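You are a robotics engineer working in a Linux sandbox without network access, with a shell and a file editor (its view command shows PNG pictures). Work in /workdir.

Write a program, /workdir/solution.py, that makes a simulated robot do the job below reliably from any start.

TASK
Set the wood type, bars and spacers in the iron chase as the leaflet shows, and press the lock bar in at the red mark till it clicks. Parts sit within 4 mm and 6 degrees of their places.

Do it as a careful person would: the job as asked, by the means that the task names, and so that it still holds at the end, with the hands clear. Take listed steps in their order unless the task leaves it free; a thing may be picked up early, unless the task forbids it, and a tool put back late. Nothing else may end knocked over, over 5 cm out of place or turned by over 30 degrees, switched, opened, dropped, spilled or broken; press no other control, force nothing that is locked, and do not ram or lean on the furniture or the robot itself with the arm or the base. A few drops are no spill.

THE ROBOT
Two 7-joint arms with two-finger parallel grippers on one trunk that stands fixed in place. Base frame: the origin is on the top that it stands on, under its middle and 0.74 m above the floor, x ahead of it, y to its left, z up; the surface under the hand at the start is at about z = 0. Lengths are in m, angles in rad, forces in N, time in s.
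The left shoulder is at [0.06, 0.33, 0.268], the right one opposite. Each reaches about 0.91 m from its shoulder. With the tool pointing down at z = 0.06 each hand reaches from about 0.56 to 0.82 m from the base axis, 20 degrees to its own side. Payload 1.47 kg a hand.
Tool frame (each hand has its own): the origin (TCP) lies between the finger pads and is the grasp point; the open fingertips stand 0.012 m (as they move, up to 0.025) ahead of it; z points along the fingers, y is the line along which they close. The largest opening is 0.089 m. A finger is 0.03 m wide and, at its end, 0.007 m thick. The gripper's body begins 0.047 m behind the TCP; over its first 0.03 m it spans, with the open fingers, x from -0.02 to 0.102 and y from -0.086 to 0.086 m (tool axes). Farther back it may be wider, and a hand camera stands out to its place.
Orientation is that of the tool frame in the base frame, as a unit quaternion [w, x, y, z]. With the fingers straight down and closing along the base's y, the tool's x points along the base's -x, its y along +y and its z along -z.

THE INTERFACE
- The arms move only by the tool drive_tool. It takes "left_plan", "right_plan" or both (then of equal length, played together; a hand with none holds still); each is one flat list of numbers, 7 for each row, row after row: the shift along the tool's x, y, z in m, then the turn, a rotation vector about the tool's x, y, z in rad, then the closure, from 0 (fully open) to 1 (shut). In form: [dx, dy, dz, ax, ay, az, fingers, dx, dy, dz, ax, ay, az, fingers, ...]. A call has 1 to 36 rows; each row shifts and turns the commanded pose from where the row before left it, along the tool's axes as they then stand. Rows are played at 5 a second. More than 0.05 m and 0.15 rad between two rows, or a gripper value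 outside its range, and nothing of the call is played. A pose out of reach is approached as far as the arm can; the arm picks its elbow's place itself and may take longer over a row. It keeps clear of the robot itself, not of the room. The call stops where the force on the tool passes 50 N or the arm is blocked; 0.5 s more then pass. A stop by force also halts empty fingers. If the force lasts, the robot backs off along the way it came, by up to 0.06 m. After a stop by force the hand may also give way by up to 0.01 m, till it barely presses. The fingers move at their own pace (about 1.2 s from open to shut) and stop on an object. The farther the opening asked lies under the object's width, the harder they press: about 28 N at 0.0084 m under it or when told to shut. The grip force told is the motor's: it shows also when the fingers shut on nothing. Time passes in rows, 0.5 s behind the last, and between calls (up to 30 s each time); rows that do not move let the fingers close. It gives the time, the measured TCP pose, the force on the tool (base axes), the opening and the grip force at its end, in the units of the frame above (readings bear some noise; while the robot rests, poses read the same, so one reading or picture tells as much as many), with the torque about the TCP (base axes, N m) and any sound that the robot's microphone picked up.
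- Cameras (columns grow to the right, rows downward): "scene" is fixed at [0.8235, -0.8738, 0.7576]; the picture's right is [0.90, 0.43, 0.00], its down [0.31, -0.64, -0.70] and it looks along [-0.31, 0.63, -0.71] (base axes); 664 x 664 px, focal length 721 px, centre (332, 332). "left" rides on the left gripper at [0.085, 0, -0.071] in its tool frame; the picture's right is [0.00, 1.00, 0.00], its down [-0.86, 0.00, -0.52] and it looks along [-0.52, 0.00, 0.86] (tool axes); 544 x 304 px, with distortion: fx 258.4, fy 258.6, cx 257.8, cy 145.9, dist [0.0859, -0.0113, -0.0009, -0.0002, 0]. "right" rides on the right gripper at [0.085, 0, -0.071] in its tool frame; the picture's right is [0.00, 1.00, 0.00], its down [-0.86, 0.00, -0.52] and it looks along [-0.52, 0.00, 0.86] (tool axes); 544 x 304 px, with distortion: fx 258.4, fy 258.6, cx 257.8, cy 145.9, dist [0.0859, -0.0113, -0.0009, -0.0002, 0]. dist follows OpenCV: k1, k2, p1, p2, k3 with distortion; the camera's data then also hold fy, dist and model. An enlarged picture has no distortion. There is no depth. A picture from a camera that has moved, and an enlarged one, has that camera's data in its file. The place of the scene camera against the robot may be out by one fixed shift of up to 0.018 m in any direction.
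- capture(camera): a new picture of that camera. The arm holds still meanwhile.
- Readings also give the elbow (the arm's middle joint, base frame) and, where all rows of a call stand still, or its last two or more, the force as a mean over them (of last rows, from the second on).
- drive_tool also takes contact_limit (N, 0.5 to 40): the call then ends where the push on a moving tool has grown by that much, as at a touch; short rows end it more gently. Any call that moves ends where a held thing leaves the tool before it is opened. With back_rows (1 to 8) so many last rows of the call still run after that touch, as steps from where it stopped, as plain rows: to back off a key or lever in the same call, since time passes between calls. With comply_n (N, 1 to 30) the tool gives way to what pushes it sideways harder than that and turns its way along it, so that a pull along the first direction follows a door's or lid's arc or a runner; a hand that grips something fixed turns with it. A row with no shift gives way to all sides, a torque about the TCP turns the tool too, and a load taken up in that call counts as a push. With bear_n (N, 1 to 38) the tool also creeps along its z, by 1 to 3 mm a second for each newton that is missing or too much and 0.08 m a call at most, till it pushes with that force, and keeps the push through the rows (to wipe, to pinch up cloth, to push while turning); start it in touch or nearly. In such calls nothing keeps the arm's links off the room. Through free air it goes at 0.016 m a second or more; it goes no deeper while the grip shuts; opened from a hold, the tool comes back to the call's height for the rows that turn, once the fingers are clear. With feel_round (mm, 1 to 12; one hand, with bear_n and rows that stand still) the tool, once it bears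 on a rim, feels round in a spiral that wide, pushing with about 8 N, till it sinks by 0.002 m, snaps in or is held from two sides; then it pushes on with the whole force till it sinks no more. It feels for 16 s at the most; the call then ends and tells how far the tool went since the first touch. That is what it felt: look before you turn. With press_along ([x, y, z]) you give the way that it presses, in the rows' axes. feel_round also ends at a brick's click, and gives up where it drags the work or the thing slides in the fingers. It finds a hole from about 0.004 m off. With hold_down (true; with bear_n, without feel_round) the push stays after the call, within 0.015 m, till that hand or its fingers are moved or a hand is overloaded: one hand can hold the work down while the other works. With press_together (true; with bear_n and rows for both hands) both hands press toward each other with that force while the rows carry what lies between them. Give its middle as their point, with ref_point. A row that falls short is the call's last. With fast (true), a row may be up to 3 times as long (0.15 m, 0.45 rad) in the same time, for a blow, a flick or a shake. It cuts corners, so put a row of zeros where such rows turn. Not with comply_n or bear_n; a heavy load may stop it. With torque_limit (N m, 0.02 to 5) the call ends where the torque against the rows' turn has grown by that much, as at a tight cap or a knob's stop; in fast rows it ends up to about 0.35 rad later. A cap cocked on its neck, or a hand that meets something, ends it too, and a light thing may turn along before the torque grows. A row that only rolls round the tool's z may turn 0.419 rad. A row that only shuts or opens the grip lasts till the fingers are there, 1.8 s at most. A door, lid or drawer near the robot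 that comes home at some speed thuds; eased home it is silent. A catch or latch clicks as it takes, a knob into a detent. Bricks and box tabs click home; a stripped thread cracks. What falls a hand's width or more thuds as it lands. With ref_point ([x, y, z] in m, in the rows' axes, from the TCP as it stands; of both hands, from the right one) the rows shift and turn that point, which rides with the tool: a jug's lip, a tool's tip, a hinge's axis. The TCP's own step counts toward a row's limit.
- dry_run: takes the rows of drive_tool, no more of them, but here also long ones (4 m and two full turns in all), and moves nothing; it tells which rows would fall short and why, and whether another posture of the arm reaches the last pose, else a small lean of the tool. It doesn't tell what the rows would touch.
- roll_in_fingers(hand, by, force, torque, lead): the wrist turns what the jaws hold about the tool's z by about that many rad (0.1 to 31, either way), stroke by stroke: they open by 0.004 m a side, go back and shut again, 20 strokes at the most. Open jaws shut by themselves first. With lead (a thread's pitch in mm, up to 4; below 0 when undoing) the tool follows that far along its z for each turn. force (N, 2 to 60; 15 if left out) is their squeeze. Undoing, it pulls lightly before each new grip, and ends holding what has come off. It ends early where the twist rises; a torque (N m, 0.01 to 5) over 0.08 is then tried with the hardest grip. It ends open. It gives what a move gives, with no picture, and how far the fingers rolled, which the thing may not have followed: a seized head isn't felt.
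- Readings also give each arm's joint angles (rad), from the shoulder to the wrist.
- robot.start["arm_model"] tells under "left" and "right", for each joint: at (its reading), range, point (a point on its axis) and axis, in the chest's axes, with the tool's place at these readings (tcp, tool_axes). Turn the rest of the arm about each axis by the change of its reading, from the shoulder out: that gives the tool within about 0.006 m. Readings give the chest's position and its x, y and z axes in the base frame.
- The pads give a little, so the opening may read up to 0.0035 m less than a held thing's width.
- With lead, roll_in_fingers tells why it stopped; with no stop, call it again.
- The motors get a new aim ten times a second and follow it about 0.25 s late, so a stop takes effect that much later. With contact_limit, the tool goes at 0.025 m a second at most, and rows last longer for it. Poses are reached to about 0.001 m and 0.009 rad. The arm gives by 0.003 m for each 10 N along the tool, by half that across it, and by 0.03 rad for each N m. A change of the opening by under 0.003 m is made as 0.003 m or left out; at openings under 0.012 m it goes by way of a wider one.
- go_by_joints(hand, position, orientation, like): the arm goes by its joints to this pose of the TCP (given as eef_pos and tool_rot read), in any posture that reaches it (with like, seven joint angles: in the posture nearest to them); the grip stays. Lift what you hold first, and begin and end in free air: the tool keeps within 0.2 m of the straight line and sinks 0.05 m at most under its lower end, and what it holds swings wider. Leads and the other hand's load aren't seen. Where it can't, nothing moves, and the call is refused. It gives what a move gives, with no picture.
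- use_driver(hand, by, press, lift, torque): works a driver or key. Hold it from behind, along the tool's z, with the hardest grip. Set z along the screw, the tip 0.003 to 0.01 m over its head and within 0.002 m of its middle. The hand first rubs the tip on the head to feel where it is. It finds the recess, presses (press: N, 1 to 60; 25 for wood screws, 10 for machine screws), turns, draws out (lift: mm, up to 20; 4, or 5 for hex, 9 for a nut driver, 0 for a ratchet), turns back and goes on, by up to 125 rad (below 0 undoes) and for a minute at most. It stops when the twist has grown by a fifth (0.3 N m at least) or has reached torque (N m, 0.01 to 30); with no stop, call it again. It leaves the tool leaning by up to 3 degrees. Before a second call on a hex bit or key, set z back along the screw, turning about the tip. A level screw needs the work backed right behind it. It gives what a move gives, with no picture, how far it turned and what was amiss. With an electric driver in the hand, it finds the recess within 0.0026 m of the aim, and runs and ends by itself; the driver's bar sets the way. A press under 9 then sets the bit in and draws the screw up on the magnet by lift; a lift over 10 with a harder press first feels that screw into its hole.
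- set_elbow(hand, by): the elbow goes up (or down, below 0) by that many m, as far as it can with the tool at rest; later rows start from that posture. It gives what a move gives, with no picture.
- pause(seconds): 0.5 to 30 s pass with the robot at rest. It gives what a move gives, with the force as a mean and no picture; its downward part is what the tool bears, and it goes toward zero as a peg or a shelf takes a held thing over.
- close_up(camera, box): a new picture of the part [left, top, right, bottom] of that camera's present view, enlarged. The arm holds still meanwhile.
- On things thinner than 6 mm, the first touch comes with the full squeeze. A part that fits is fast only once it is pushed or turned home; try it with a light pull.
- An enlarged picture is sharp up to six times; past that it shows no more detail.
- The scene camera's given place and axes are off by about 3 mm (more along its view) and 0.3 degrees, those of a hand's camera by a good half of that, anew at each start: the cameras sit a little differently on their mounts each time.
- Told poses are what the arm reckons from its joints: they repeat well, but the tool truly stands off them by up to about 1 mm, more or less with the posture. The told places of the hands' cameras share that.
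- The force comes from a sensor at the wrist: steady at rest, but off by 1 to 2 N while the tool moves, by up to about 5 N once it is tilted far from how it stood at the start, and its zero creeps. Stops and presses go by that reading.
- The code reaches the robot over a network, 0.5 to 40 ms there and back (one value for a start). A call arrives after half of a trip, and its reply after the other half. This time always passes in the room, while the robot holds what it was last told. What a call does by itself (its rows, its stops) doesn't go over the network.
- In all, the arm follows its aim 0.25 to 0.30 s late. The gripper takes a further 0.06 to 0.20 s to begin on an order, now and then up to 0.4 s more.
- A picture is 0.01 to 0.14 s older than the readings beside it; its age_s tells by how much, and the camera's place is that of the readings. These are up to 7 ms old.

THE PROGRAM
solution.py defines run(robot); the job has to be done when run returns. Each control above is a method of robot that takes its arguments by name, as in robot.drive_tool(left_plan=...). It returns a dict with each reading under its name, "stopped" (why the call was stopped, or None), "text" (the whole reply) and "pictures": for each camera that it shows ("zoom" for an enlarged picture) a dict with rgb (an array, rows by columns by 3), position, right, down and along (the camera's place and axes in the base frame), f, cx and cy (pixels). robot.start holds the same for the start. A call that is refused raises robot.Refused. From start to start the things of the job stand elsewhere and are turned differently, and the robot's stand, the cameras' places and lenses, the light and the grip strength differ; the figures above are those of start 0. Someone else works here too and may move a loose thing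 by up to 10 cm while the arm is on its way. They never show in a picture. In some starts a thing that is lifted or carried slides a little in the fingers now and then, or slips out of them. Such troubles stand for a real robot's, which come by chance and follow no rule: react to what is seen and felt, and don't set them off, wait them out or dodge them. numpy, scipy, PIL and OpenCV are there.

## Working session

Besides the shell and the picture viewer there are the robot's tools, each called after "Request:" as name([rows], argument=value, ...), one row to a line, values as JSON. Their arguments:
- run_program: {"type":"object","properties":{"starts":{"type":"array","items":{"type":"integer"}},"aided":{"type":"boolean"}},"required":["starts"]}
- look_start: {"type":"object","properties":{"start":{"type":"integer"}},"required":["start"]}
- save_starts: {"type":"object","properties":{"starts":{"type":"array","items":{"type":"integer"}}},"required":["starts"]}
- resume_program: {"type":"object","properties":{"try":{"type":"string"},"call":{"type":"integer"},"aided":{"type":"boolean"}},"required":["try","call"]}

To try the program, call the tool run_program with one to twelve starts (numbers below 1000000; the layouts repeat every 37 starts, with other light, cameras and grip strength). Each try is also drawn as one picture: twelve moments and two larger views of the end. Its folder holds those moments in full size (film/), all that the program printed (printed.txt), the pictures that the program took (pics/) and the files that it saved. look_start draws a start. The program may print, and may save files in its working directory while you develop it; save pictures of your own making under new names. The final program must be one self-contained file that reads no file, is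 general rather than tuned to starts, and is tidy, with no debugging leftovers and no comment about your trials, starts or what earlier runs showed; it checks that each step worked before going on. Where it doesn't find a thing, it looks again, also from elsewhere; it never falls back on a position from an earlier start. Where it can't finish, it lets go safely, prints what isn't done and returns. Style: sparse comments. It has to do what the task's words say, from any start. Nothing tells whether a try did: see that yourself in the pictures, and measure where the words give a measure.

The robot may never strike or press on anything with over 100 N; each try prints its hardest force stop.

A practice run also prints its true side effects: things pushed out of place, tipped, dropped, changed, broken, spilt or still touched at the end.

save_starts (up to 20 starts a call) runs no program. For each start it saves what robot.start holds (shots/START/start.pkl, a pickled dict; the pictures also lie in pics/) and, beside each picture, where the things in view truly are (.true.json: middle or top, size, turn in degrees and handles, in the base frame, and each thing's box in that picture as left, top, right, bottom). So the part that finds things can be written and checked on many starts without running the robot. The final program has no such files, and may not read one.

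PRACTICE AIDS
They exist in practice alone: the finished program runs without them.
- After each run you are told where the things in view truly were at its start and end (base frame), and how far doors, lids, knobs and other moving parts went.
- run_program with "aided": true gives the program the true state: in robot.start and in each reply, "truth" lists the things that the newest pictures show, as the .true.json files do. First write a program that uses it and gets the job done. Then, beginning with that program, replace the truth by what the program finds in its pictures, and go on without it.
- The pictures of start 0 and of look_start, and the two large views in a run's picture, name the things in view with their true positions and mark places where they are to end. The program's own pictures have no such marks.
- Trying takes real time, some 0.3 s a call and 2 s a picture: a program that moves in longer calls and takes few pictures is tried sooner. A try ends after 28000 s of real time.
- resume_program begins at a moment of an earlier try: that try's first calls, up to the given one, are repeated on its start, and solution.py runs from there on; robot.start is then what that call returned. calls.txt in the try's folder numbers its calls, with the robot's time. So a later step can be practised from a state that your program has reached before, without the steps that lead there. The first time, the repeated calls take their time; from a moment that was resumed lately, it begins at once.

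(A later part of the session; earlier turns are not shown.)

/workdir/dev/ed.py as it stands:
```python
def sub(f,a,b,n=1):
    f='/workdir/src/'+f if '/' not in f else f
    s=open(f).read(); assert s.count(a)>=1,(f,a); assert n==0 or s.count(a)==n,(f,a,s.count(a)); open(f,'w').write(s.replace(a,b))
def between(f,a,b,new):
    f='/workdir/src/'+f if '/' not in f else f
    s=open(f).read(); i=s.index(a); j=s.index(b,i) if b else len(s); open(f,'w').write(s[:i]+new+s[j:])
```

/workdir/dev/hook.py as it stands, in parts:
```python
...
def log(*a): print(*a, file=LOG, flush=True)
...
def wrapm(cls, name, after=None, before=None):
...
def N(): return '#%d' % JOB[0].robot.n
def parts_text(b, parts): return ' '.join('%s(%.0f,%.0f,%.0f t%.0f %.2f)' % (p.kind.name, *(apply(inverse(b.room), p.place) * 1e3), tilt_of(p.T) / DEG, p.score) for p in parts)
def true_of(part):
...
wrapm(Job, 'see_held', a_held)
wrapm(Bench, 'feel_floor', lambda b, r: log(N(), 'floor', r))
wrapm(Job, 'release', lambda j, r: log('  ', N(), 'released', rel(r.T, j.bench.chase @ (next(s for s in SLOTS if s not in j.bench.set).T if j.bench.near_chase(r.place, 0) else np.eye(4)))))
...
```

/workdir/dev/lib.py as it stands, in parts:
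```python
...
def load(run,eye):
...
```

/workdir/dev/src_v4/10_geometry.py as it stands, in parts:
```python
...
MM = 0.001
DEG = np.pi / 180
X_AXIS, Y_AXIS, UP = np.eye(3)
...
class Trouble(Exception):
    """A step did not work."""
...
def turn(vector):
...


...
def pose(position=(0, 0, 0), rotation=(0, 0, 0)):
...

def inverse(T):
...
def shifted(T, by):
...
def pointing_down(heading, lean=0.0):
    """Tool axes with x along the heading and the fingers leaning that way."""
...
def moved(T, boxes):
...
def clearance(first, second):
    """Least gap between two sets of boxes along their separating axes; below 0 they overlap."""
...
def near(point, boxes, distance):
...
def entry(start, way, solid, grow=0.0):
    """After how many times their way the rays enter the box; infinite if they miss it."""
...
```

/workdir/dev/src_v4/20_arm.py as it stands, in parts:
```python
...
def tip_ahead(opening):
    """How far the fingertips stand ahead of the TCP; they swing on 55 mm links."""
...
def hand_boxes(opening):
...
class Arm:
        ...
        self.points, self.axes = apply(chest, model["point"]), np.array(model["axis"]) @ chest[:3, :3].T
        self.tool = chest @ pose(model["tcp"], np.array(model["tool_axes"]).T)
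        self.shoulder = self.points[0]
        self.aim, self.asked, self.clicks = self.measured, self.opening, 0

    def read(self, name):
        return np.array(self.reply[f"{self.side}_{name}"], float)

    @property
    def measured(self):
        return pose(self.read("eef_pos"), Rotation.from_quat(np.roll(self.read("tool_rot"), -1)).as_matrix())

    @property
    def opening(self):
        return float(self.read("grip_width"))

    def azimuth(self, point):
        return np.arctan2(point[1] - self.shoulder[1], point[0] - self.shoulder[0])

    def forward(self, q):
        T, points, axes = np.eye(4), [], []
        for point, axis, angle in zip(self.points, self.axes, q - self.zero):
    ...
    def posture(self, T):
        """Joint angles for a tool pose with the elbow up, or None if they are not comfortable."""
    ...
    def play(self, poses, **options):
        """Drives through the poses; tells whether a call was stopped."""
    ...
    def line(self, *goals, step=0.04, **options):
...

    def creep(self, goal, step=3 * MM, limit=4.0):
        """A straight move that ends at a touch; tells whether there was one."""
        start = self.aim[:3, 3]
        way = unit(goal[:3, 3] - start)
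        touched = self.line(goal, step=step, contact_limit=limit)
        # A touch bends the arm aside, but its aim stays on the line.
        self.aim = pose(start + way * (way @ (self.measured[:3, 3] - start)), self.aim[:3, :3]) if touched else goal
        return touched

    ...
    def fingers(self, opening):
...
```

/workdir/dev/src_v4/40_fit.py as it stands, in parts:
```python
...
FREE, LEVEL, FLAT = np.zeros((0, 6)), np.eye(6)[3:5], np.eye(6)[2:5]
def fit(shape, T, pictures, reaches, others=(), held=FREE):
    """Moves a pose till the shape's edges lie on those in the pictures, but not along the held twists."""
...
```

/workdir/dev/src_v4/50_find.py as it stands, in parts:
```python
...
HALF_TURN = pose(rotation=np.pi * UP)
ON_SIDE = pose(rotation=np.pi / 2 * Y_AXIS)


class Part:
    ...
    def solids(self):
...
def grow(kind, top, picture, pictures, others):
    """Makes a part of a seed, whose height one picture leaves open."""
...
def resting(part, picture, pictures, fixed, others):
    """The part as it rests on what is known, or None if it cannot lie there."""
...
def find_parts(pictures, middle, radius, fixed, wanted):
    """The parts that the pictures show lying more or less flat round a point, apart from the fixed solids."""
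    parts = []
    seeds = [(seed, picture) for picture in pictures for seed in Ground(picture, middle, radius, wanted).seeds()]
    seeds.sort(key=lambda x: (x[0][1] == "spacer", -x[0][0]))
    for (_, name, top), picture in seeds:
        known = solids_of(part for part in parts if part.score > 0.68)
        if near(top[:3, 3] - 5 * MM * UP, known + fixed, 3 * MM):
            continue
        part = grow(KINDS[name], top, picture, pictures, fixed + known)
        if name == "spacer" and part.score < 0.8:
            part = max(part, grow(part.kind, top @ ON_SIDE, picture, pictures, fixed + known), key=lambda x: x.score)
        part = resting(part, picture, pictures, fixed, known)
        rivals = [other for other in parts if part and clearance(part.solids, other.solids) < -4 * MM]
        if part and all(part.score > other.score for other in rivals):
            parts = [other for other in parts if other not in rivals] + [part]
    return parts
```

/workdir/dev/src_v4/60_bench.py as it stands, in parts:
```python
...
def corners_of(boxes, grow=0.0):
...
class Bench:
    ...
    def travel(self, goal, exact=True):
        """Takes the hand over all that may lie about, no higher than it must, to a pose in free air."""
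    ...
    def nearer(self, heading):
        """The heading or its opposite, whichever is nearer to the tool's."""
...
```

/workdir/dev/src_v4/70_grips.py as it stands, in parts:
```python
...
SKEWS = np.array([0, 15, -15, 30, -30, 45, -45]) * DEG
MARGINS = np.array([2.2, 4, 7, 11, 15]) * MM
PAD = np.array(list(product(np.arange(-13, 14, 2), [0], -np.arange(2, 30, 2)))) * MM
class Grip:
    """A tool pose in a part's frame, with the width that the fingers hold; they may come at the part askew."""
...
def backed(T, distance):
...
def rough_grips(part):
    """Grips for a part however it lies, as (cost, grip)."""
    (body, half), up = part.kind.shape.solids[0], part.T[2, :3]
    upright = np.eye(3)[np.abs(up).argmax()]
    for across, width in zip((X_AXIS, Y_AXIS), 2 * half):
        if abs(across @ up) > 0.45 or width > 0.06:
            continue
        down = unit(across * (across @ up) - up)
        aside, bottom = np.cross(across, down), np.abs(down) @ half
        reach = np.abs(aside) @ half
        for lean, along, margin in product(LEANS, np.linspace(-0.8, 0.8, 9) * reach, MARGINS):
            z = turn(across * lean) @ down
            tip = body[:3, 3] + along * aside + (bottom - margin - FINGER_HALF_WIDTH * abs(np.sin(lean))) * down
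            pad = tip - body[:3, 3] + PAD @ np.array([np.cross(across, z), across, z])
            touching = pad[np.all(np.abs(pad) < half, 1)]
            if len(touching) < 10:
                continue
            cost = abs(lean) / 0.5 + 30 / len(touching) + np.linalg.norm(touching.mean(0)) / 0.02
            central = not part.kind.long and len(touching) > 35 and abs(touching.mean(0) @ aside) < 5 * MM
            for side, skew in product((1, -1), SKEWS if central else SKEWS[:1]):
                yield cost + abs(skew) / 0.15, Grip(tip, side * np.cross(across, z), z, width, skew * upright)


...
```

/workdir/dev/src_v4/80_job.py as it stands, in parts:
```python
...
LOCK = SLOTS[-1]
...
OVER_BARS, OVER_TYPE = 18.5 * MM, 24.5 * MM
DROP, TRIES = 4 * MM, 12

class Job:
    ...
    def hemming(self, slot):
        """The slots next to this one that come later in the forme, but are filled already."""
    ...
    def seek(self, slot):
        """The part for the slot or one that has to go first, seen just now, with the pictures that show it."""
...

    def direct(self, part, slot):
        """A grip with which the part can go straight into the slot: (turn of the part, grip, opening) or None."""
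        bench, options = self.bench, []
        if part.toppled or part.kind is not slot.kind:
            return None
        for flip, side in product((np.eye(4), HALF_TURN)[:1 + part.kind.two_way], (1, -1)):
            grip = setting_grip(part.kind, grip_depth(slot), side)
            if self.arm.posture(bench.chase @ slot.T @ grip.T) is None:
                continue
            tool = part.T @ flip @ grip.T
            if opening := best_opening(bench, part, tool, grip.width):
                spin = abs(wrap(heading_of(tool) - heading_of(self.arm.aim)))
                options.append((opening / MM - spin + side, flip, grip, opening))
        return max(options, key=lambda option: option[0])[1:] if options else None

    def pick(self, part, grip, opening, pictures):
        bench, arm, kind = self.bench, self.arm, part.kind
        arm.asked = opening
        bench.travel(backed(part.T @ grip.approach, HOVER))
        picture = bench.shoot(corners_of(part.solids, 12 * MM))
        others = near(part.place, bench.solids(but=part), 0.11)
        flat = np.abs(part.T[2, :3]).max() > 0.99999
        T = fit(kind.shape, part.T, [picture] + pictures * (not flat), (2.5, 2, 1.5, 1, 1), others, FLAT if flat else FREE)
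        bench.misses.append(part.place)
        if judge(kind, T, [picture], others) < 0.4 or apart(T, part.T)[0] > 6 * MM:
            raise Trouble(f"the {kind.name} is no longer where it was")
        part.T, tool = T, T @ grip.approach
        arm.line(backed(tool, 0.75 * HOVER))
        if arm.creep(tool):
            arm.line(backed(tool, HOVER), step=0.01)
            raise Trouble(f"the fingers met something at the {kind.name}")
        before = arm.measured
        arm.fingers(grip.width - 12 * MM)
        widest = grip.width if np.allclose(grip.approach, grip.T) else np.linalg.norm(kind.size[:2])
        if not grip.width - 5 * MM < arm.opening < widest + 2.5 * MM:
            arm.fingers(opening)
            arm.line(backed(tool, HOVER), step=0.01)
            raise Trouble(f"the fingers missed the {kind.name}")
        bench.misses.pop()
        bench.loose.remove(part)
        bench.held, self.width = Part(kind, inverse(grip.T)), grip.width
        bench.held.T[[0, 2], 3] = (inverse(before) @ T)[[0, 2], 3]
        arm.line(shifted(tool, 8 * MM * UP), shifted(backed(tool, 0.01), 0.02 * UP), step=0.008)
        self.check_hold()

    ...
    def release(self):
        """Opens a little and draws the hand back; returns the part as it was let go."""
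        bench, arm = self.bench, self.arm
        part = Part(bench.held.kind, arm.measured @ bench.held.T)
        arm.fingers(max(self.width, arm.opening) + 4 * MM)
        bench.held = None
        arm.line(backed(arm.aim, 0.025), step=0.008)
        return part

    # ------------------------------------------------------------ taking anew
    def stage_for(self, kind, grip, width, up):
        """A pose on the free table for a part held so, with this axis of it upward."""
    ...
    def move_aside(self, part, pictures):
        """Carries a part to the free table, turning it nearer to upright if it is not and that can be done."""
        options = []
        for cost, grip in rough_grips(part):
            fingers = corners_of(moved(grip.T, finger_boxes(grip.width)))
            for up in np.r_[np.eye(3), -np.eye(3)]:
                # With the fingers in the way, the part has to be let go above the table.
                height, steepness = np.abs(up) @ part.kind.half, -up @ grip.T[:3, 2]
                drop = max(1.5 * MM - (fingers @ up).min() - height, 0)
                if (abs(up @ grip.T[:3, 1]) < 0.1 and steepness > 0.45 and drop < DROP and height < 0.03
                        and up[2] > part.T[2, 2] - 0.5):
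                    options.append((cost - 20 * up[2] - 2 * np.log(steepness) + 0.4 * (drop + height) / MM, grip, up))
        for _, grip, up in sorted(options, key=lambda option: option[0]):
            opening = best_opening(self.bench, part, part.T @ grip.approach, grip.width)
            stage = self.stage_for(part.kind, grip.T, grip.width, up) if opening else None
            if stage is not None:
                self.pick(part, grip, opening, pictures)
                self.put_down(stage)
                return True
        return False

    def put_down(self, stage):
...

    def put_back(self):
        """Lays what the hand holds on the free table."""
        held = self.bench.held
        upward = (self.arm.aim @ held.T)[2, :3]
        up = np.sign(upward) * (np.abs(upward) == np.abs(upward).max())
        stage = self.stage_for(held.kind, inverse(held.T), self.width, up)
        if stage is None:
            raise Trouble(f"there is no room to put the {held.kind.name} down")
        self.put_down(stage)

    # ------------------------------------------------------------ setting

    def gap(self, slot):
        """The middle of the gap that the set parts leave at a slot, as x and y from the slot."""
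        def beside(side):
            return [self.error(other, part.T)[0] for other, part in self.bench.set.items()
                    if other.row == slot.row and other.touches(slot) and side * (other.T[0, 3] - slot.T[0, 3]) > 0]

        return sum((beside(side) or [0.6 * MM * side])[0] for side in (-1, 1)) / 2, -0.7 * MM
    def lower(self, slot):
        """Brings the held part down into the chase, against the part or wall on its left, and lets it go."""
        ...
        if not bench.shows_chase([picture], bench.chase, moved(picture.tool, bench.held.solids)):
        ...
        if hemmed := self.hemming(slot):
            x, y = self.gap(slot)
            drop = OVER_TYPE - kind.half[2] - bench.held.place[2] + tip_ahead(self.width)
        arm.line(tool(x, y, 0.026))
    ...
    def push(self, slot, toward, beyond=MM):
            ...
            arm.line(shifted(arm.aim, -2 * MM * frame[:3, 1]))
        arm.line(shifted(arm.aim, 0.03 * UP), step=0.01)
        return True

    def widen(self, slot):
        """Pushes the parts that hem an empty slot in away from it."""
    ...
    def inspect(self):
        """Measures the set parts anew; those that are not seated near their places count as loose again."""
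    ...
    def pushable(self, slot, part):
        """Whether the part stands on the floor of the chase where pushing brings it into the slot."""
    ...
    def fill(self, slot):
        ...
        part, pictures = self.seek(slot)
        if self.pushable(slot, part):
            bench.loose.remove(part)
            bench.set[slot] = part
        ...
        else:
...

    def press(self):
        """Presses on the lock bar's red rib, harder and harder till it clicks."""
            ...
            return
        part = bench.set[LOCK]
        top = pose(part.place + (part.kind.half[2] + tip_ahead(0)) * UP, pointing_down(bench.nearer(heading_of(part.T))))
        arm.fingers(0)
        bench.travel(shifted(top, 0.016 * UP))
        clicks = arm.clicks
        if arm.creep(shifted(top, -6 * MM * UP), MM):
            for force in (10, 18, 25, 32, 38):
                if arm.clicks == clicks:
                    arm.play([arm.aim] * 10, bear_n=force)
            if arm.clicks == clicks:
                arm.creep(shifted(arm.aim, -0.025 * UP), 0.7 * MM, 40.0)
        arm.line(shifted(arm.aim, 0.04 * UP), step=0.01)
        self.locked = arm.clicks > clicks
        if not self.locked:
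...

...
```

```bash
cd /workdir/dev; sed -i "s#f='/workdir/src/'+f if '/' not in f else f#f='/workdir/src/'+f.replace('.py','')+'.py' if '/' not in f else f#" ed.py; python3 x1.py; cat > x2.py <<'E'
from ed import *
sub('50_find','''ON_SIDE = pose(rotation=np.pi / 2 * Y_AXIS)
''','''ON_SIDE = pose(rotation=np.pi / 2 * Y_AXIS)
ROLLED = {"spacer": [ON_SIDE], "lock": [pose([0, side * 6.5 * MM, 0], side * np.pi / 2 * X_AXIS) for side in (-1, 1)]}
''')
sub('50_find','''    @property
    def toppled(self):''','''    @property
    def flat(self):
        return np.abs(self.T[2, :3]).max() > 0.99999

    @property
    def toppled(self):''')
sub('50_find','''        if name == "spacer" and part.score < 0.8:
            part = max(part, grow(part.kind, top @ ON_SIDE, picture, pictures, fixed + known), key=lambda x: x.score)
        part = resting(part, picture, pictures, fixed, known)
''','''        ways = ROLLED.get(name, []) if part.score < 0.8 else []
        claims = [part] + [grow(part.kind, top @ way, picture, pictures, fixed + known) for way in ways]
        claims = filter(None, (resting(claim, picture, pictures, fixed, known) for claim in claims))
        part = max(claims, key=lambda claim: claim.score - 0.08 * claim.toppled, default=None)
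''')
sub('70_grips','''MARGINS = ''','''TIPPED = [turn(side * 33 * DEG * X_AXIS) @ UP for side in (-1, 1)]
MARGINS = ''')
sub('70_grips','''    for across, width in zip((X_AXIS, Y_AXIS), 2 * half):
''','''    if part.kind.long and upright[1]:
        down = -np.sign(up[1]) * Y_AXIS
        for side in (1, -1):
            yield 0, Grip((7 * MM - half[1]) * down, side * X_AXIS, down, part.kind.size[2])
    for across, width in zip((X_AXIS, Y_AXIS), 2 * half):
''')
sub('80_job','''        flat = np.abs(part.T[2, :3]).max() > 0.99999
        T = fit(kind.shape, part.T, [picture] + pictures * (not flat), (2.5, 2, 1.5, 1, 1), others, FLAT if flat else FREE)
''','''        pictures, kept = ([picture], FLAT) if part.flat else ([picture] + pictures, FREE)
        T = fit(kind.shape, part.T, pictures, (2.5, 2, 1.5, 1, 1), others, kept)
''')
sub('80_job','''    def direct(self, part, slot):''','''    def touch_top(self, part):
        """Sets the shut fingers on a part; tells how much higher than thought its top is, or None without room."""
        bench, arm = self.bench, self.arm
        above, length = part.place + 0.1 * UP, part.T[:3, part.kind.half.argmax()]
        top = above + (tip_ahead(0) - min(entry(above, -UP, solid) for solid in part.solids)) * UP
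        for spin in np.array([0, 180, 90, -90]) * DEG:
            tool = pose(top, pointing_down(bench.nearer(np.arctan2(length[1], length[0])) + spin))
            if arm.posture(tool) is not None and clearance(moved(tool, hand_boxes(0)), bench.solids(but=part)) > MM:
                arm.fingers(0)
                bench.travel(shifted(tool, 0.016 * UP))
                if not arm.creep(shifted(tool, -7 * MM * UP), 0.8 * MM, 3.0):
                    raise Trouble(f"the {part.kind.name} is no longer where it was")
                return arm.measured[2, 3] - top[2]
        return None

    def feel_spacer(self, part):
        """Tells by its height whether a spacer stands right; in pictures it looks much the same on its side."""
        if not part.flat or abs(part.T[2, 1]) > 0.5 or (excess := self.touch_top(part)) is None:
            return False
        self.arm.rise(0.02)
        half, middle = part.kind.half, np.abs(part.T[2, :3]) @ part.kind.half
        base = pose(part.place - middle * UP, np.arctan2(-part.T[0, 1], part.T[1, 1]) * UP)
        on_side = 2 * middle + excess > half[0] + half[2]
        part.T = shifted(base @ ON_SIDE, half[0] * UP) if on_side else shifted(base, half[2] * UP)
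        return not on_side

    def direct(self, part, slot):''')
sub('20_arm','''    def creep(self''','''    def rise(self, height):
        self.line(shifted(self.aim, height * UP), step=0.01)

    def creep(self''')
sub('80_job','''        arm.line(shifted(arm.aim, 0.03 * UP), step=0.01)
''','''        arm.rise(0.03)
''',2)
between('80_job','''        part = bench.set[LOCK]
''','''        self.locked = arm.clicks''','''        clicks = arm.clicks
        if self.touch_top(bench.set[LOCK]) is not None:
            for force in (10, 18, 25, 32, 38):
                if arm.clicks == clicks:
                    arm.play([arm.aim] * 10, bear_n=force)
            if arm.clicks == clicks:
                arm.creep(shifted(arm.aim, -0.025 * UP), 0.7 * MM, 40.0)
            arm.rise(0.04)
''')
sub('80_job','''            for up in np.r_[np.eye(3), -np.eye(3)]:
''','''            ups = [up for up in np.r_[np.eye(3), -np.eye(3)] if abs(up @ grip.T[:3, 1]) < 0.1]
            for up in ups + TIPPED * (part.kind.long and part.toppled):
''')
sub('80_job','''                if (abs(up @ grip.T[:3, 1]) < 0.1 and steepness > 0.45 and drop < DROP and height < 0.03
                        and up[2] > part.T[2, 2] - 0.5):
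''','''                if steepness > 0.45 and drop < DROP and height < 0.03 and up[2] > part.T[2, 2] - 0.5:
''')
between('80_job','''    def put_back(self):''','''    # ------------------------------------------------------------ setting''','''    def put_back(self, roll=0.0):
        """Lays what the hand holds on the free table, rolled by that much."""
        held = self.bench.held
        upward = (self.arm.aim @ held.T)[2, :3]
        for side in (1, -1):
            up = turn(side * roll * X_AXIS) @ (np.sign(upward) * (np.abs(upward) == np.abs(upward).max()))
            if (stage := self.stage_for(held.kind, inverse(held.T), self.width, up)) is not None:
                return self.put_down(stage)
        raise Trouble(f"there is no room to put the {held.kind.name} down")

    def drag(self, part):
        """Draws a part that the fingers cannot get round into the open, with their tips pressed on its top."""
        bench, arm = self.bench, self.arm
        bottom = corners_of(part.solids)[:, 2].min()
        others = [solid for solid in near(part.place, bench.solids(but=part), 0.13)
                  if corners_of([solid])[:, 2].max() > bottom + 3 * MM]

        def crowding(way):
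            return sum(np.exp(-clearance(moved(pose(t * way), part.solids), [solid]) / 0.005)
                       for solid in others for t in (0.3, 0.6, 1, 1))

        ways = [turn(angle * DEG * UP) @ bench.chase[:3, 0] * length
                for angle in range(0, 360, 15) for length in (0.01, 0.025, 0.04)]
        way = min(ways, key=crowding)
        if self.touch_top(part) is None:
            raise Trouble(f"the {part.kind.name} cannot be taken")
        arm.line(shifted(arm.aim, way), step=2 * MM, bear_n=3)
        arm.rise(0.03)
        part.T = shifted(part.T, way)

''')
between('80_job','''        if self.pushable(slot, part):
            bench.loose.remove(part)''','''    def press(self):''','''        sure = part.kind.name != "spacer" or self.feel_spacer(part)
        if sure and self.pushable(slot, part):
            bench.loose.remove(part)
            bench.set[slot] = part
        elif not (way := sure and self.direct(part, slot)):
            nearest = sorted(bench.loose, key=lambda other: clearance(other.solids, part.solids))
            if not any(self.move_aside(other, pictures) for other in nearest[:4]
                       if clearance(other.solids, part.solids) < 0.04):
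                self.drag(part)
        elif self.hemming(slot) and self.widened is not slot:
            self.widen(slot)
        else:
            flip, grip, opening = way
            part.T = part.T @ flip
            self.pick(part, grip, opening, pictures)
            # A bar is a little higher than it is wide, so the opening tells if it lay on its side.
            if part.kind.name == "bar" and self.arm.opening > part.kind.size[1:].mean():
                return self.put_back(57 * DEG)
            self.lower(slot)
            self.pushes.clear()
            if self.hemming(slot):
                self.inspect()

''')
sub('80_job','''            x, y = self.gap(slot)
''','''            (x, y), self.widened = self.gap(slot), None
''')
sub('80_job','DROP, TRIES = 4 * MM, 12','DROP, TRIES = 4 * MM, 25')
sub('80_job','''+= 0.25''','''+= 0.4''')
s=open('hook.py').read()
s=s.replace("wrapm(Bench, 'feel_floor'","wrapm(Job, 'touch_top', lambda j, r, part: log('  ', N(), 'touched', part.kind.name, r if r is None else '%.1f' % (r * 1e3), true_of(part)))\nwrapm(Job, 'drag', lambda j, r, part: log('  ', N(), 'dragged', parts_text(j.bench, [part])))\nwrapm(Bench, 'feel_floor'")
open('hook.py','w').write(s)
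E
python3 x2.py; grep -v ' round ' ../runs/020_start19/log.txt | grep -n 'SLOT 6\|CHAOS' | head -8 | cut -c1-150; python3 -c "
import pickle
for r in ('020_start19','020_start15'): print(list(pickle.load(open('/workdir/runs/%s/rec.pkl'%r,'rb'))['states']))"; sed -n '158,166p' ../runs/020_start15/log.txt | cut -c1-150
```

```text
6:CHAOS {8, 9, 12, 6} {12: 3}
55:#235 t=388 SLOT 6 spacer(200,10,3 t0 0.86) loose 10 TRUE-EST [ 0.3 -0.6  0.3] yaw 0 tilt 0
57:   CHAOS drop spacer row 7 at [73.9 27.2 64.5]
61:#256 t=419 SLOT 6 spacer(61,28,11 t90 0.87) loose 10 TRUE-EST [-0.8 -0.6  0.2] yaw -62 tilt 90
66:#269 t=444 SLOT 6 spacer(61,28,11 t90 0.87) loose 10 TRUE-EST [-0.8 -0.5  0.2] yaw -54 tilt 90
71:#281 t=472 SLOT 6 spacer(60,28,11 t90 0.75) loose 10 TRUE-EST [-0.1 -0.8  0.2] yaw -56 tilt 90
75:#297 t=507 SLOT 6 spacer(61,28,11 t90 0.87) loose 10 TRUE-EST [-0.7 -0.7  0.2] yaw -56 tilt 90
80:#309 t=532 SLOT 6 spacer(61,28,11 t90 0.85) loose 10 TRUE-EST [-0.8 -0.4  0.2] yaw -59 tilt 90
[39, 59, 69, 86, 96, 107, 124, 134, 152, 162, 176, 194, 204, 221, 231, 252, 265, 277, 289, 305, 317, 329, 341, 354, 367, 379, 391]
[39, 58, 68, 89, 103, 120, 130, 144, 162, 172, 189, 199, 216, 226, 256, 286, 312, 329, 339, 355, 367, 390, 404, 424, 434, 444, 462, 472, 486, 505, 515, 535, 549, 571, 590, 600, 614, 631, 642, 659, 669, 690, 707, 718, 735, 745, 762, 772, 790, 800, 863, 873, 894]
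   #526 lower TROUBLE the hand was stopped on its way
#531 round [-11.9  -5.8   0.1] 9 O(357,119,7 t0 0.76) I(-339,49,7 t0 0.75) S(-144,94,7 t0 0.85) bar(-230,-88,3 t0 0.88) U(-223,101,7 t0 0.80) lock(244
   #535 inspect 7/7 sp(-1.3,1.1,-0.3|0.94) TRUE-EST [-0.8 -0.4 -0.4] yaw 0 tilt 0 
#535 recovered
#539 t=1013 SLOT 7 bar(-67,6,20 t9 0.81) loose 10 TRUE-EST [-0.5  0.5 -0.6] yaw 0 tilt 90
   #545 picked bar open 42 width 16.0 read 17.3 lean 15 TRUE-EST [-0.6  0.5 -0.7] yaw 0 tilt 90
      #547 drive cont=3.0 row 13 touch  [0.5, 0.1, 0.8]
   #549 released [ 249.3 -245.7   -4.5] [ -0.2   0.2 179.9]
   #549 staged [ 250.  -245.    -5.5] [  0.   0. 180.]
```

```bash
cd /workdir; python3 dev/build.py 020_start19 252; ls runs/020_start19 | head -20
```

```text
1972 lines
calls.txt
film
film.png
log.txt
pics
printed.txt
rec.pkl
solution.py
```

Request:
resume_program(try="020_start19", call=252, aided=true)

```text
start 19: the program ran to its end; ended at 982 s after 341 calls; force stops 0; side effects: none; picture: runs/021_start19/film.png
truly, at the start (base frame, m): furniture bar middle [0.331, -0.249, 0.018], turned -45.0 degrees; blank spacer middle [0.668, -0.428, 0.018], turned 21.0 degrees; poster letter o middle [0.852, -0.552, 0.021], turned -79.0 degrees; poster letter p middle [0.429, -0.25, 0.021], turned -45.0 degrees; poster letter e middle [0.383, -0.077, 0.021], turned 36.0 degrees; poster letter n middle [0.793, -0.59, 0.021], turned -124.0 degrees; blank spacer middle [0.668, -0.52, 0.018], turned -81.0 degrees; furniture bar middle [0.656, -0.574, 0.018], turned -45.0 degrees; poster letter s middle [0.483, -0.216, 0.021], turned -86.0 degrees; poster letter t middle [0.607, -0.47, 0.021], turned 128.0 degrees; poster letter u middle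 [0.441, -0.164, 0.021], turned -150.0 degrees; poster letter d middle [0.757, -0.47, 0.021], turned -42.0 degrees; poster letter i middle [0.317, -0.129, 0.021], turned 53.0 degrees; poster letter o middle [0.38, -0.202, 0.021], turned -45.0 degrees; furniture bar middle [0.295, -0.285, 0.018], turned -45.0 degrees; lock bar middle [0.62, -0.61, 0.02], turned -45.0 degrees
truly, at the end (base frame, m): furniture bar middle [0.528, -0.378, 0.023], turned -45.0 degrees; blank spacer middle [0.504, -0.31, 0.023], turned -45.0 degrees; poster letter o middle [0.463, -0.356, 0.026], turned 135.0 degrees; poster letter p middle [0.557, -0.363, 0.026], turned -45.0 degrees; poster letter e middle [0.539, -0.345, 0.026], turned -45.0 degrees; poster letter n middle [0.521, -0.327, 0.026], turned 135.0 degrees; blank spacer middle [0.593, -0.399, 0.023], turned 135.0 degrees; furniture bar middle [0.571, -0.334, 0.023], turned -45.0 degrees; poster letter s middle [0.548, -0.44, 0.026], turned -45.0 degrees; poster letter t middle [0.53, -0.422, 0.026], turned -45.0 degrees; poster letter u middle [0.511, -0.404, 0.026], turned -45.0 degrees; poster letter d middle [0.492, -0.385, 0.026], turned -45.0 degrees; poster letter i middle [0.478, -0.37, 0.026], turned -45.0 degrees; poster letter o middle [0.576, -0.382, 0.026], turned -45.0 degrees; furniture bar middle [0.485, -0.42, 0.023], turned -45.0 degrees; lock bar middle [0.47, -0.435, 0.025], turned -45.0 degrees
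The forme is set and the lock bar has clicked.
```

```bash
cd /workdir; head -30 runs/021_start19/log.txt | cut -c1-170; grep touched runs/021_start19/log.txt | cut -c1-100; python3 dev/build.py 020_start15 535
```

```text
#252 survey 10 bar(-230,-37,4 t0 0.86) O(353,117,7 t0 0.78) S(-146,94,7 t0 0.85) lock(230,-88,6 t0 0.81) bar(-230,-89,4 t0 0.89) U(-212,101,7 t0 0.84) I(-324,38,7 t0 0.83
#256 t=418 SLOT 6 spacer(63,28,14 t5 0.89) loose 10 TRUE-EST [-2.6 -0.6 -2.8] yaw -53 tilt 90
   #262 picked spacer open 54 width 45.0 read 45.2 lean 14 TRUE-EST [-2.6 -0.6 -2.5] yaw -53 tilt 90
      #264 drive cont=3.0 row 9 touch  [-0.6, 0.8, 1.2]
   #266 released [ 150.3 -244.7    2.4] [-0.  -0.3 90.1]
   #266 staged [ 150.  -245.    -5.5] [ 0.  0. 90.]
#270 t=444 SLOT 6 spacer(150,-245,-3 t90 0.91) loose 10 TRUE-EST [ 0.1 -0.4  0.3] yaw 1 tilt 90
      #273 drive cont=3.0 row 24 touch  [-0.4, 0.0, 0.8]
   #273 touched spacer -0.1 TRUE-EST [ 0.1 -0.4  0.3] yaw 1 tilt 90
   #280 picked spacer open 63 width 45.0 read 45.2 lean 30 TRUE-EST [ 0.3 -1.4  0.3] yaw -4 tilt 90
      #282 drive cont=3.0 row 11 touch  [-0.4, 0.3, 1.0]
   #284 released [ -50.3 -184.2   -4.3] [  0.    0.1 134.9]
   #284 staged [ -50.  -185.    -5.5] [  0.   0. 135.]
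      #286 go_by    [-0.4, 0.5, 0.3]
#289 t=487 SLOT 6 spacer(-51,-184,-5 t0 0.91) loose 10 TRUE-EST [ 0.1 -0.   0.3] yaw 0 tilt 0
      #293 drive cont=3.0 row 24 touch  [-0.7, 0.1, 0.5]
   #293 touched spacer -0.1 TRUE-EST [ 0.1 -0.   0.3] yaw 0 tilt 0
   #301 picked spacer open 63 width 45.0 read 44.8 lean 0 TRUE-EST [ 0.4 -0.5  0.3] yaw -0 tilt 0
   #303 held [0. 0. 0.] [0. 0. 0.] 0.95 TRUE-EST [-0.7  0.1 -0.1] yaw -0 tilt 0
   #309 released [ -1.5 -10.9   3.1] [ 0.1  0.1 -0.2]
   #315 pushed 6 back [-1.5  1.5] opening 0
      #317 go_by    [-0.7, 0.5, 0.6]
   #320 inspect 7/7 sp(-1.7,1.0,-0.0|0.97) TRUE-EST [-0.3 -0.   0.2] yaw -0 tilt 0 
#324 t=561 SLOT 7 bar(-230,-37,4 t0 0.89) loose 9 TRUE-EST [-0.1  0.   0.3] yaw -0 tilt 0
   #330 picked bar open 34 width 16.0 read 16.0 lean 0 TRUE-EST [ 0.1 -0.2  0.3] yaw -0 tilt 0
   #332 held [0. 0. 0.] [0. 0. 0.] 0.93 TRUE-EST [ 0.3  0.1 -0.1] yaw -0 tilt 0
      #335 drive cont=3.0 row 6 touch  [0.3, -0.3, 0.1]
      #337 drive cont=4.0 row 6 touch  [-0.8, 0.1, 0.8]
   #339 released [  0.3 -17.3   0.2] [-0.1 -0.3  0. ]
   #345 pushed 7 back [0.3 0.7] opening 60
   #273 touched spacer -0.1 TRUE-EST [ 0.1 -0.4  0.3] yaw 1 tilt 90
   #293 touched spacer -0.1 TRUE-EST [ 0.1 -0.   0.3] yaw 0 tilt 0
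   #584 touched lock -0.5 TRUE-EST [-0.4  0.  -1. ] yaw -0 tilt 0
1972 lines
```

Request:
resume_program(try="020_start15", call=535, aided=true)

```text
start 15: the program ran to its end; ended at 1013 s after 4 calls; force stops 0; side effects: none; picture: runs/022_start15/film.png
truly, at the start (base frame, m): furniture bar middle [0.331, -0.178, 0.018], turned -45.0 degrees; blank spacer middle [0.704, -0.33, 0.018], turned -3.0 degrees; poster letter o middle [0.856, -0.484, 0.021], turned 92.0 degrees; poster letter p middle [0.404, -0.179, 0.021], turned 160.0 degrees; poster letter e middle [0.387, -0.029, 0.021], turned -47.0 degrees; poster letter n middle [0.76, -0.579, 0.021], turned 18.0 degrees; blank spacer middle [0.703, -0.43, 0.018], turned 24.0 degrees; furniture bar middle [0.656, -0.503, 0.018], turned -45.0 degrees; poster letter s middle [0.484, -0.147, 0.021], turned -82.0 degrees; poster letter t middle [0.655, -0.406, 0.021], turned -45.0 degrees; poster letter u middle [0.433, -0.086, 0.021], turned 161.0 degrees; poster letter d middle [0.757, -0.4, 0.021], turned -42.0 degrees; poster letter i middle [0.314, -0.041, 0.021], turned -2.0 degrees; poster letter o middle [0.38, -0.132, 0.021], turned -45.0 degrees; furniture bar middle [0.295, -0.214, 0.018], turned -45.0 degrees; lock bar middle [0.61, -0.569, 0.02], turned -13.0 degrees
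truly, at the end (base frame, m): furniture bar middle [0.477, -0.263, 0.034], turned -47.0 degrees; blank spacer middle [0.504, -0.24, 0.023], turned -45.0 degrees; poster letter o middle [0.856, -0.484, 0.021], turned 92.0 degrees; poster letter p middle [0.557, -0.293, 0.026], turned -45.0 degrees; poster letter e middle [0.539, -0.275, 0.026], turned -45.0 degrees; poster letter n middle [0.521, -0.257, 0.026], turned -45.0 degrees; blank spacer middle [0.593, -0.329, 0.023], turned -45.0 degrees; furniture bar middle [0.571, -0.264, 0.023], turned -45.0 degrees; poster letter s middle [0.484, -0.147, 0.021], turned -82.0 degrees; poster letter t middle [0.655, -0.406, 0.021], turned -45.0 degrees; poster letter u middle [0.433, -0.086, 0.021], turned 161.0 degrees; poster letter d middle [0.757, -0.4, 0.021], turned -42.0 degrees; poster letter i middle [0.314, -0.041, 0.021], turned -2.0 degrees; poster letter o middle [0.576, -0.312, 0.026], turned -45.0 degrees; furniture bar middle [0.295, -0.214, 0.018], turned -45.0 degrees; lock bar middle [0.61, -0.569, 0.02], turned -13.0 degrees
   try: r = f(self, *a, **k)
             ~^^^^^^^^^^^^^^^
  File "solution.py", line 1534, in move_aside
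    for up in ups + TIPPED * (part.kind.long and part.toppled):
                    ~~~~~~~^~~~~~~~~~~~~~~~~~~~~~~~~~~~~~~~~~~
TypeError: can't multiply sequence by non-int of type 'numpy.bool'
```

```bash
cd /workdir; head -32 runs/022_start15/log.txt | cut -c1-170; grep touched runs/022_start15/log.txt | cut -c1-100
```

```text
#535 survey 9 O(357,119,7 t0 0.76) I(-339,49,7 t0 0.75) S(-144,94,7 t0 0.85) bar(-230,-88,3 t0 0.88) U(-223,101,7 t0 0.80) lock(244,-116,6 t0 0.68) D(228,109,7 t0 0.76) T
#539 t=1013 SLOT 7 bar(-67,6,20 t9 0.80) loose 9 TRUE-EST [-0.8  0.3 -1. ] yaw 0 tilt 90
Traceback (most recent call last):
  File "solution.py", line 1966, in run
    try: _run(spy)
         ~~~~^^^^^
  File "solution.py", line 1855, in run
    job.work()
    ~~~~~~~~^^
  File "solution.py", line 1958, in work
    Job.work(self)
    ~~~~~~~~^^^^^^
  File "solution.py", line 1891, in g
    try: r = f(self, *a, **k)
             ~^^^^^^^^^^^^^^^
  File "solution.py", line 1824, in work
    action()
    ~~~~~~^^
  File "solution.py", line 1891, in g
    try: r = f(self, *a, **k)
             ~^^^^^^^^^^^^^^^
  File "solution.py", line 1793, in step
    return self.attempt(slot, self.fill, slot)
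           ~~~~~~~~~~~~^^^^^^^^^^^^^^^^^^^^^^^
  File "solution.py", line 1804, in attempt
    action(*arguments)
    ~~~~~~^^^^^^^^^^^^
  File "solution.py", line 1891, in g
    try: r = f(self, *a, **k)
             ~^^^^^^^^^^^^^^^
  File "solution.py", line 1752, in fill
    if not any(self.move_aside(other, pictures) for other in nearest[:4]
```

```bash
cd /workdir/dev; python3 - <<'E'
from ed import *
sub('80_job','''            ups = [up for up in np.r_[np.eye(3), -np.eye(3)] if abs(up @ grip.T[:3, 1]) < 0.1]
            for up in ups + TIPPED * (part.kind.long and part.toppled):
''','''            ups = [up for up in np.r_[np.eye(3), -np.eye(3)] if abs(up @ grip.T[:3, 1]) < 0.1]
            for up in ups + TIPPED if part.kind.long and part.toppled else ups:
''')
E
cd ..; python3 dev/build.py 020_start15 535
```

```text
1972 lines
```

Request:
resume_program(try="020_start15", call=535, aided=true)

```text
start 15: the program ran to its end; ended at 1619 s after 388 calls; force stops 0; side effects: none; picture: runs/023_start15/film.png
truly, at the start (base frame, m): furniture bar middle [0.331, -0.178, 0.018], turned -45.0 degrees; blank spacer middle [0.704, -0.33, 0.018], turned -3.0 degrees; poster letter o middle [0.856, -0.484, 0.021], turned 92.0 degrees; poster letter p middle [0.404, -0.179, 0.021], turned 160.0 degrees; poster letter e middle [0.387, -0.029, 0.021], turned -47.0 degrees; poster letter n middle [0.76, -0.579, 0.021], turned 18.0 degrees; blank spacer middle [0.703, -0.43, 0.018], turned 24.0 degrees; furniture bar middle [0.656, -0.503, 0.018], turned -45.0 degrees; poster letter s middle [0.484, -0.147, 0.021], turned -82.0 degrees; poster letter t middle [0.655, -0.406, 0.021], turned -45.0 degrees; poster letter u middle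 [0.433, -0.086, 0.021], turned 161.0 degrees; poster letter d middle [0.757, -0.4, 0.021], turned -42.0 degrees; poster letter i middle [0.314, -0.041, 0.021], turned -2.0 degrees; poster letter o middle [0.38, -0.132, 0.021], turned -45.0 degrees; furniture bar middle [0.295, -0.214, 0.018], turned -45.0 degrees; lock bar middle [0.61, -0.569, 0.02], turned -13.0 degrees
truly, at the end (base frame, m): furniture bar middle [0.484, -0.35, 0.023], turned -45.0 degrees; blank spacer middle [0.504, -0.24, 0.023], turned -45.0 degrees; poster letter o middle [0.463, -0.285, 0.026], turned 135.0 degrees; poster letter p middle [0.557, -0.292, 0.026], turned -45.0 degrees; poster letter e middle [0.539, -0.275, 0.026], turned -45.0 degrees; poster letter n middle [0.521, -0.257, 0.026], turned -45.0 degrees; blank spacer middle [0.593, -0.329, 0.023], turned -45.0 degrees; furniture bar middle [0.571, -0.264, 0.023], turned -45.0 degrees; poster letter s middle [0.547, -0.37, 0.026], turned -45.0 degrees; poster letter t middle [0.529, -0.352, 0.026], turned -45.0 degrees; poster letter u middle [0.511, -0.334, 0.026], turned -45.0 degrees; poster letter d middle [0.492, -0.314, 0.026], turned -45.0 degrees; poster letter i middle [0.477, -0.3, 0.026], turned -45.0 degrees; poster letter o middle [0.576, -0.312, 0.026], turned -45.0 degrees; furniture bar middle [0.528, -0.307, 0.023], turned -45.0 degrees; lock bar middle [0.47, -0.364, 0.025], turned -45.0 degrees
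The forme is set and the lock bar has clicked.
```

```bash
cd /workdir; head -32 runs/023_start15/log.txt | cut -c1-170; grep touched runs/023_start15/log.txt | cut -c1-100
```

```text
#535 survey 9 O(357,119,7 t0 0.76) I(-339,49,7 t0 0.75) S(-144,94,7 t0 0.85) bar(-230,-88,3 t0 0.88) U(-223,101,7 t0 0.80) lock(244,-116,6 t0 0.68) D(228,109,7 t0 0.76) T
#539 t=1013 SLOT 7 bar(-67,6,20 t9 0.80) loose 9 TRUE-EST [-0.7  0.4 -1.1] yaw 0 tilt 90
   #545 picked bar open 42 width 16.0 read 17.3 lean 15 TRUE-EST [-0.8  0.4 -1.2] yaw 0 tilt 90
      #547 drive cont=3.0 row 13 touch  [0.3, 0.3, 0.8]
   #549 released [ 250.7 -244.3   -4.6] [   0.3   -0.3 -179.8]
   #549 staged [ 250.  -245.    -5.5] [  0.   0. 180.]
#553 t=1041 SLOT 7 bar(-230,-88,4 t0 0.88) loose 9 TRUE-EST [-0.6  0.3 -0.2] yaw -0 tilt 0
   #559 picked bar open 34 width 16.0 read 16.1 lean 0 TRUE-EST [-0.9 -0.1 -0.2] yaw -0 tilt 0
   #562 held [0. 0. 0.] [0. 0. 0.] 0.78 TRUE-EST [-1.6  0.  -0.7] yaw 0 tilt 0
      #565 drive cont=3.0 row 6 touch  [0.8, 0.2, 0.2]
   #569 released [  0.9 -16.2   0.1] [-0.  -0.3 -0.1]
   #575 pushed 7 back [0.9 1.8] opening 60
      #577 go_by    [0.4, 0.0, 0.1]
   #580 inspect 8/8 ba(0.2,1.5,0.1|0.85) TRUE-EST [-0.5  0.1 -0.4] yaw -0 tilt 0 
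#584 t=1093 SLOT 8 O(357,118,7 t0 0.78) loose 8 TRUE-EST [ 0.1  0.1 -0.2] yaw -1 tilt 0
   #590 picked O open 53 width 26.8 read 26.8 lean 30 TRUE-EST [-0.6 -0.5 -0.2] yaw -0 tilt 0
      #592 drive cont=3.0 row 13 touch  [0.3, -0.1, 0.7]
   #594 released [  51.1 -245.4   -2.8] [ -0.1   0.1 -89.8]
   #594 staged [  50.  -245.    -2.5] [ -0.  -0. -90.]
#598 t=1128 SLOT 8 O(52,-246,-2 t0 0.80) loose 8 TRUE-EST [-0.8  0.8 -0.2] yaw -0 tilt 0
   #604 picked O open 63 width 45.0 read 44.9 lean 0 TRUE-EST [-0.9  1.1 -0.2] yaw -0 tilt 0
   #606 held [ 0.   0.  -3.7] [0. 0. 0.] 0.61 TRUE-EST [ 0.7  0.  -4.9] yaw 0 tilt 1
   #611 released [ -0.2 -10.5   0.3] [-0.1  0.1  0.1]
   #617 pushed 8 back [-0.2  1.2] opening 0
   #621 inspect 9/9 O(0.7,0.2,-0.3|0.96) TRUE-EST [-0.4  0.1 -0.4] yaw 0 tilt 0 
#625 t=1167 SLOT 9 I(-339,49,7 t0 0.85) loose 7 TRUE-EST [-0.3 -0.4 -0.2] yaw -1 tilt 0
   #631 picked I open 63 width 45.0 read 44.9 lean 0 TRUE-EST [ 0.3 -0.3 -0.2] yaw -1 tilt 0
   #633 held [0. 0. 0.] [0. 0. 0.] 0.82 TRUE-EST [ 0.  -0.2 -0.8] yaw -0 tilt 0
   #638 released [ -0.2 -10.4  -0.1] [-0.   0.1  0.1]
   #644 pushed 9 back [-0.2  1.2] opening 0
   #648 inspect 10/10 I(0.2,0.6,-0.0|0.97) TRUE-EST [-0.3  0.3 -0.4] yaw 0 tilt 0 
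#652 t=1206 SLOT 10 D(228,108,7 t0 0.76) loose 6 TRUE-EST [-0.4 -0.5 -0.2] yaw -1 tilt 0
   #915 touched lock -0.9 TRUE-EST [-0.3 -0.4 -1.9] yaw 0 tilt 0
```

```bash
cd /workdir; grep -A14 'SLOT 14' runs/023_start15/log.txt | cut -c1-170 | head -24
```

```text
#770 t=1378 SLOT 14 bar(250,-244,-5 t0 0.92) loose 2 TRUE-EST [-0.5  0.7 -1.2] yaw -0 tilt 90
   #776 picked bar open 34 width 16.0 read 16.8 lean 0 TRUE-EST [-0.8  0.4 -1.2] yaw -0 tilt 90
      #778 drive cont=3.0 row 12 touch  [0.4, 1.0, 1.6]
   #780 released [  51.  -245.4   -2. ] [-56.9  -0.1   0.2]
   #780 staged [  50.  -245.    -2.7] [-57.  -0.  -0.]
      #782 go_by    [0.4, 0.8, 0.4]
#785 t=1408 SLOT 14 bar(50,-257,-6 t0 0.95) loose 2 TRUE-EST [-0.7  0.9 -1.2] yaw 0 tilt 90
   #791 picked bar open 34 width 16.0 read 16.8 lean 0 TRUE-EST [-1.1  0.5 -1.2] yaw 0 tilt 90
      #793 drive cont=3.0 row 11 touch  [0.5, 1.4, 1.4]
   #795 released [  49.8 -244.5   -1.5] [-56.9   0.    0. ]
   #795 staged [  50.  -245.    -2.7] [-57.  -0.  -0.]
#799 t=1430 SLOT 14 bar(49,-256,-6 t0 0.95) loose 2 TRUE-EST [-0.5  0.9 -1.2] yaw 0 tilt 90
   #805 picked bar open 34 width 16.0 read 16.8 lean 0 TRUE-EST [-1.   0.6 -1.2] yaw 0 tilt 90
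      #807 drive cont=3.0 row 11 touch  [0.6, 1.5, 2.0]
   #809 released [  50.3 -244.7   -1.4] [-57.1  -0.2   0.1]
   #809 staged [  50.  -245.    -2.7] [-57.  -0.  -0.]
#813 t=1453 SLOT 14 bar(50,-256,-6 t0 0.96) loose 2 TRUE-EST [-0.3  0.3 -1.2] yaw 0 tilt 90
   #819 picked bar open 34 width 16.0 read 16.8 lean 0 TRUE-EST [-0.4  0.2 -1.2] yaw 0 tilt 90
      #821 drive cont=3.0 row 12 touch  [0.4, 1.3, 2.0]
   #823 released [  50.5 -244.5   -1.7] [-57.1  -0.    0.1]
   #823 staged [  50.  -245.    -2.7] [-57.  -0.  -0.]
      #825 go_by    [0.4, 0.8, 0.7]
#828 t=1478 SLOT 14 bar(50,-257,-6 t0 0.95) loose 2 TRUE-EST [-0.6 -0.3 -1.2] yaw -0 tilt 90
   #834 picked bar open 34 width 16.0 read 16.8 lean 0 TRUE-EST [-0.9 -0.1 -1.2] yaw -0 tilt 90
```

```bash
cd /workdir/dev; python3 - <<'E'
from ed import *
sub('80_job','''        bench.held = None
        arm.line(backed(arm.aim, 0.025), step=0.008)
''','''        bench.held = None
        # A finger that is under the part has to be drawn out level.
        arm.line(arm.aim @ pose([0, -0.013 * arm.aim[2, 1], -0.025]), step=0.008)
''')
E
cat > med_lock.py <<'E'
def meddle(j):
    b = j.bench
    part, pics = j.seek(LOCK)
    flip, grip, opening = j.direct(part, LOCK)
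    part.T = part.T @ flip
    j.pick(part, grip, opening, pics); j.put_back(60 * DEG); log('MEDDLED')
E
cd ..; python3 dev/build.py 023_start15 766 dev/med_lock.py
```

```text
1979 lines
```

Request:
resume_program(try="023_start15", call=766, aided=true)

```text
start 15: the program ran to its end; ended at 2251 s after 552 calls; force stops 0; side effects: none; picture: runs/024_start15/film.png
truly, at the start (base frame, m): furniture bar middle [0.331, -0.178, 0.018], turned -45.0 degrees; blank spacer middle [0.704, -0.33, 0.018], turned -3.0 degrees; poster letter o middle [0.856, -0.484, 0.021], turned 92.0 degrees; poster letter p middle [0.404, -0.179, 0.021], turned 160.0 degrees; poster letter e middle [0.387, -0.029, 0.021], turned -47.0 degrees; poster letter n middle [0.76, -0.579, 0.021], turned 18.0 degrees; blank spacer middle [0.703, -0.43, 0.018], turned 24.0 degrees; furniture bar middle [0.656, -0.503, 0.018], turned -45.0 degrees; poster letter s middle [0.484, -0.147, 0.021], turned -82.0 degrees; poster letter t middle [0.655, -0.406, 0.021], turned -45.0 degrees; poster letter u middle [0.433, -0.086, 0.021], turned 161.0 degrees; poster letter d middle [0.757, -0.4, 0.021], turned -42.0 degrees; poster letter i middle [0.314, -0.041, 0.021], turned -2.0 degrees; poster letter o middle [0.38, -0.132, 0.021], turned -45.0 degrees; furniture bar middle [0.295, -0.214, 0.018], turned -45.0 degrees; lock bar middle [0.61, -0.569, 0.02], turned -13.0 degrees
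truly, at the end (base frame, m): furniture bar middle [0.484, -0.35, 0.023], turned -45.0 degrees; blank spacer middle [0.504, -0.24, 0.023], turned -45.0 degrees; poster letter o middle [0.463, -0.285, 0.026], turned -45.0 degrees; poster letter p middle [0.557, -0.292, 0.026], turned -45.0 degrees; poster letter e middle [0.539, -0.275, 0.026], turned -45.0 degrees; poster letter n middle [0.521, -0.257, 0.026], turned -45.0 degrees; blank spacer middle [0.593, -0.329, 0.023], turned -45.0 degrees; furniture bar middle [0.571, -0.264, 0.023], turned -45.0 degrees; poster letter s middle [0.549, -0.372, 0.026], turned -45.0 degrees; poster letter t middle [0.531, -0.353, 0.026], turned -45.0 degrees; poster letter u middle [0.513, -0.335, 0.026], turned -45.0 degrees; poster letter d middle [0.494, -0.316, 0.026], turned -45.0 degrees; poster letter i middle [0.478, -0.301, 0.026], turned -45.0 degrees; poster letter o middle [0.576, -0.312, 0.026], turned -45.0 degrees; furniture bar middle [0.528, -0.307, 0.023], turned -45.0 degrees; lock bar middle [0.47, -0.364, 0.025], turned 135.0 degrees
The forme is set and the lock bar has clicked.
```

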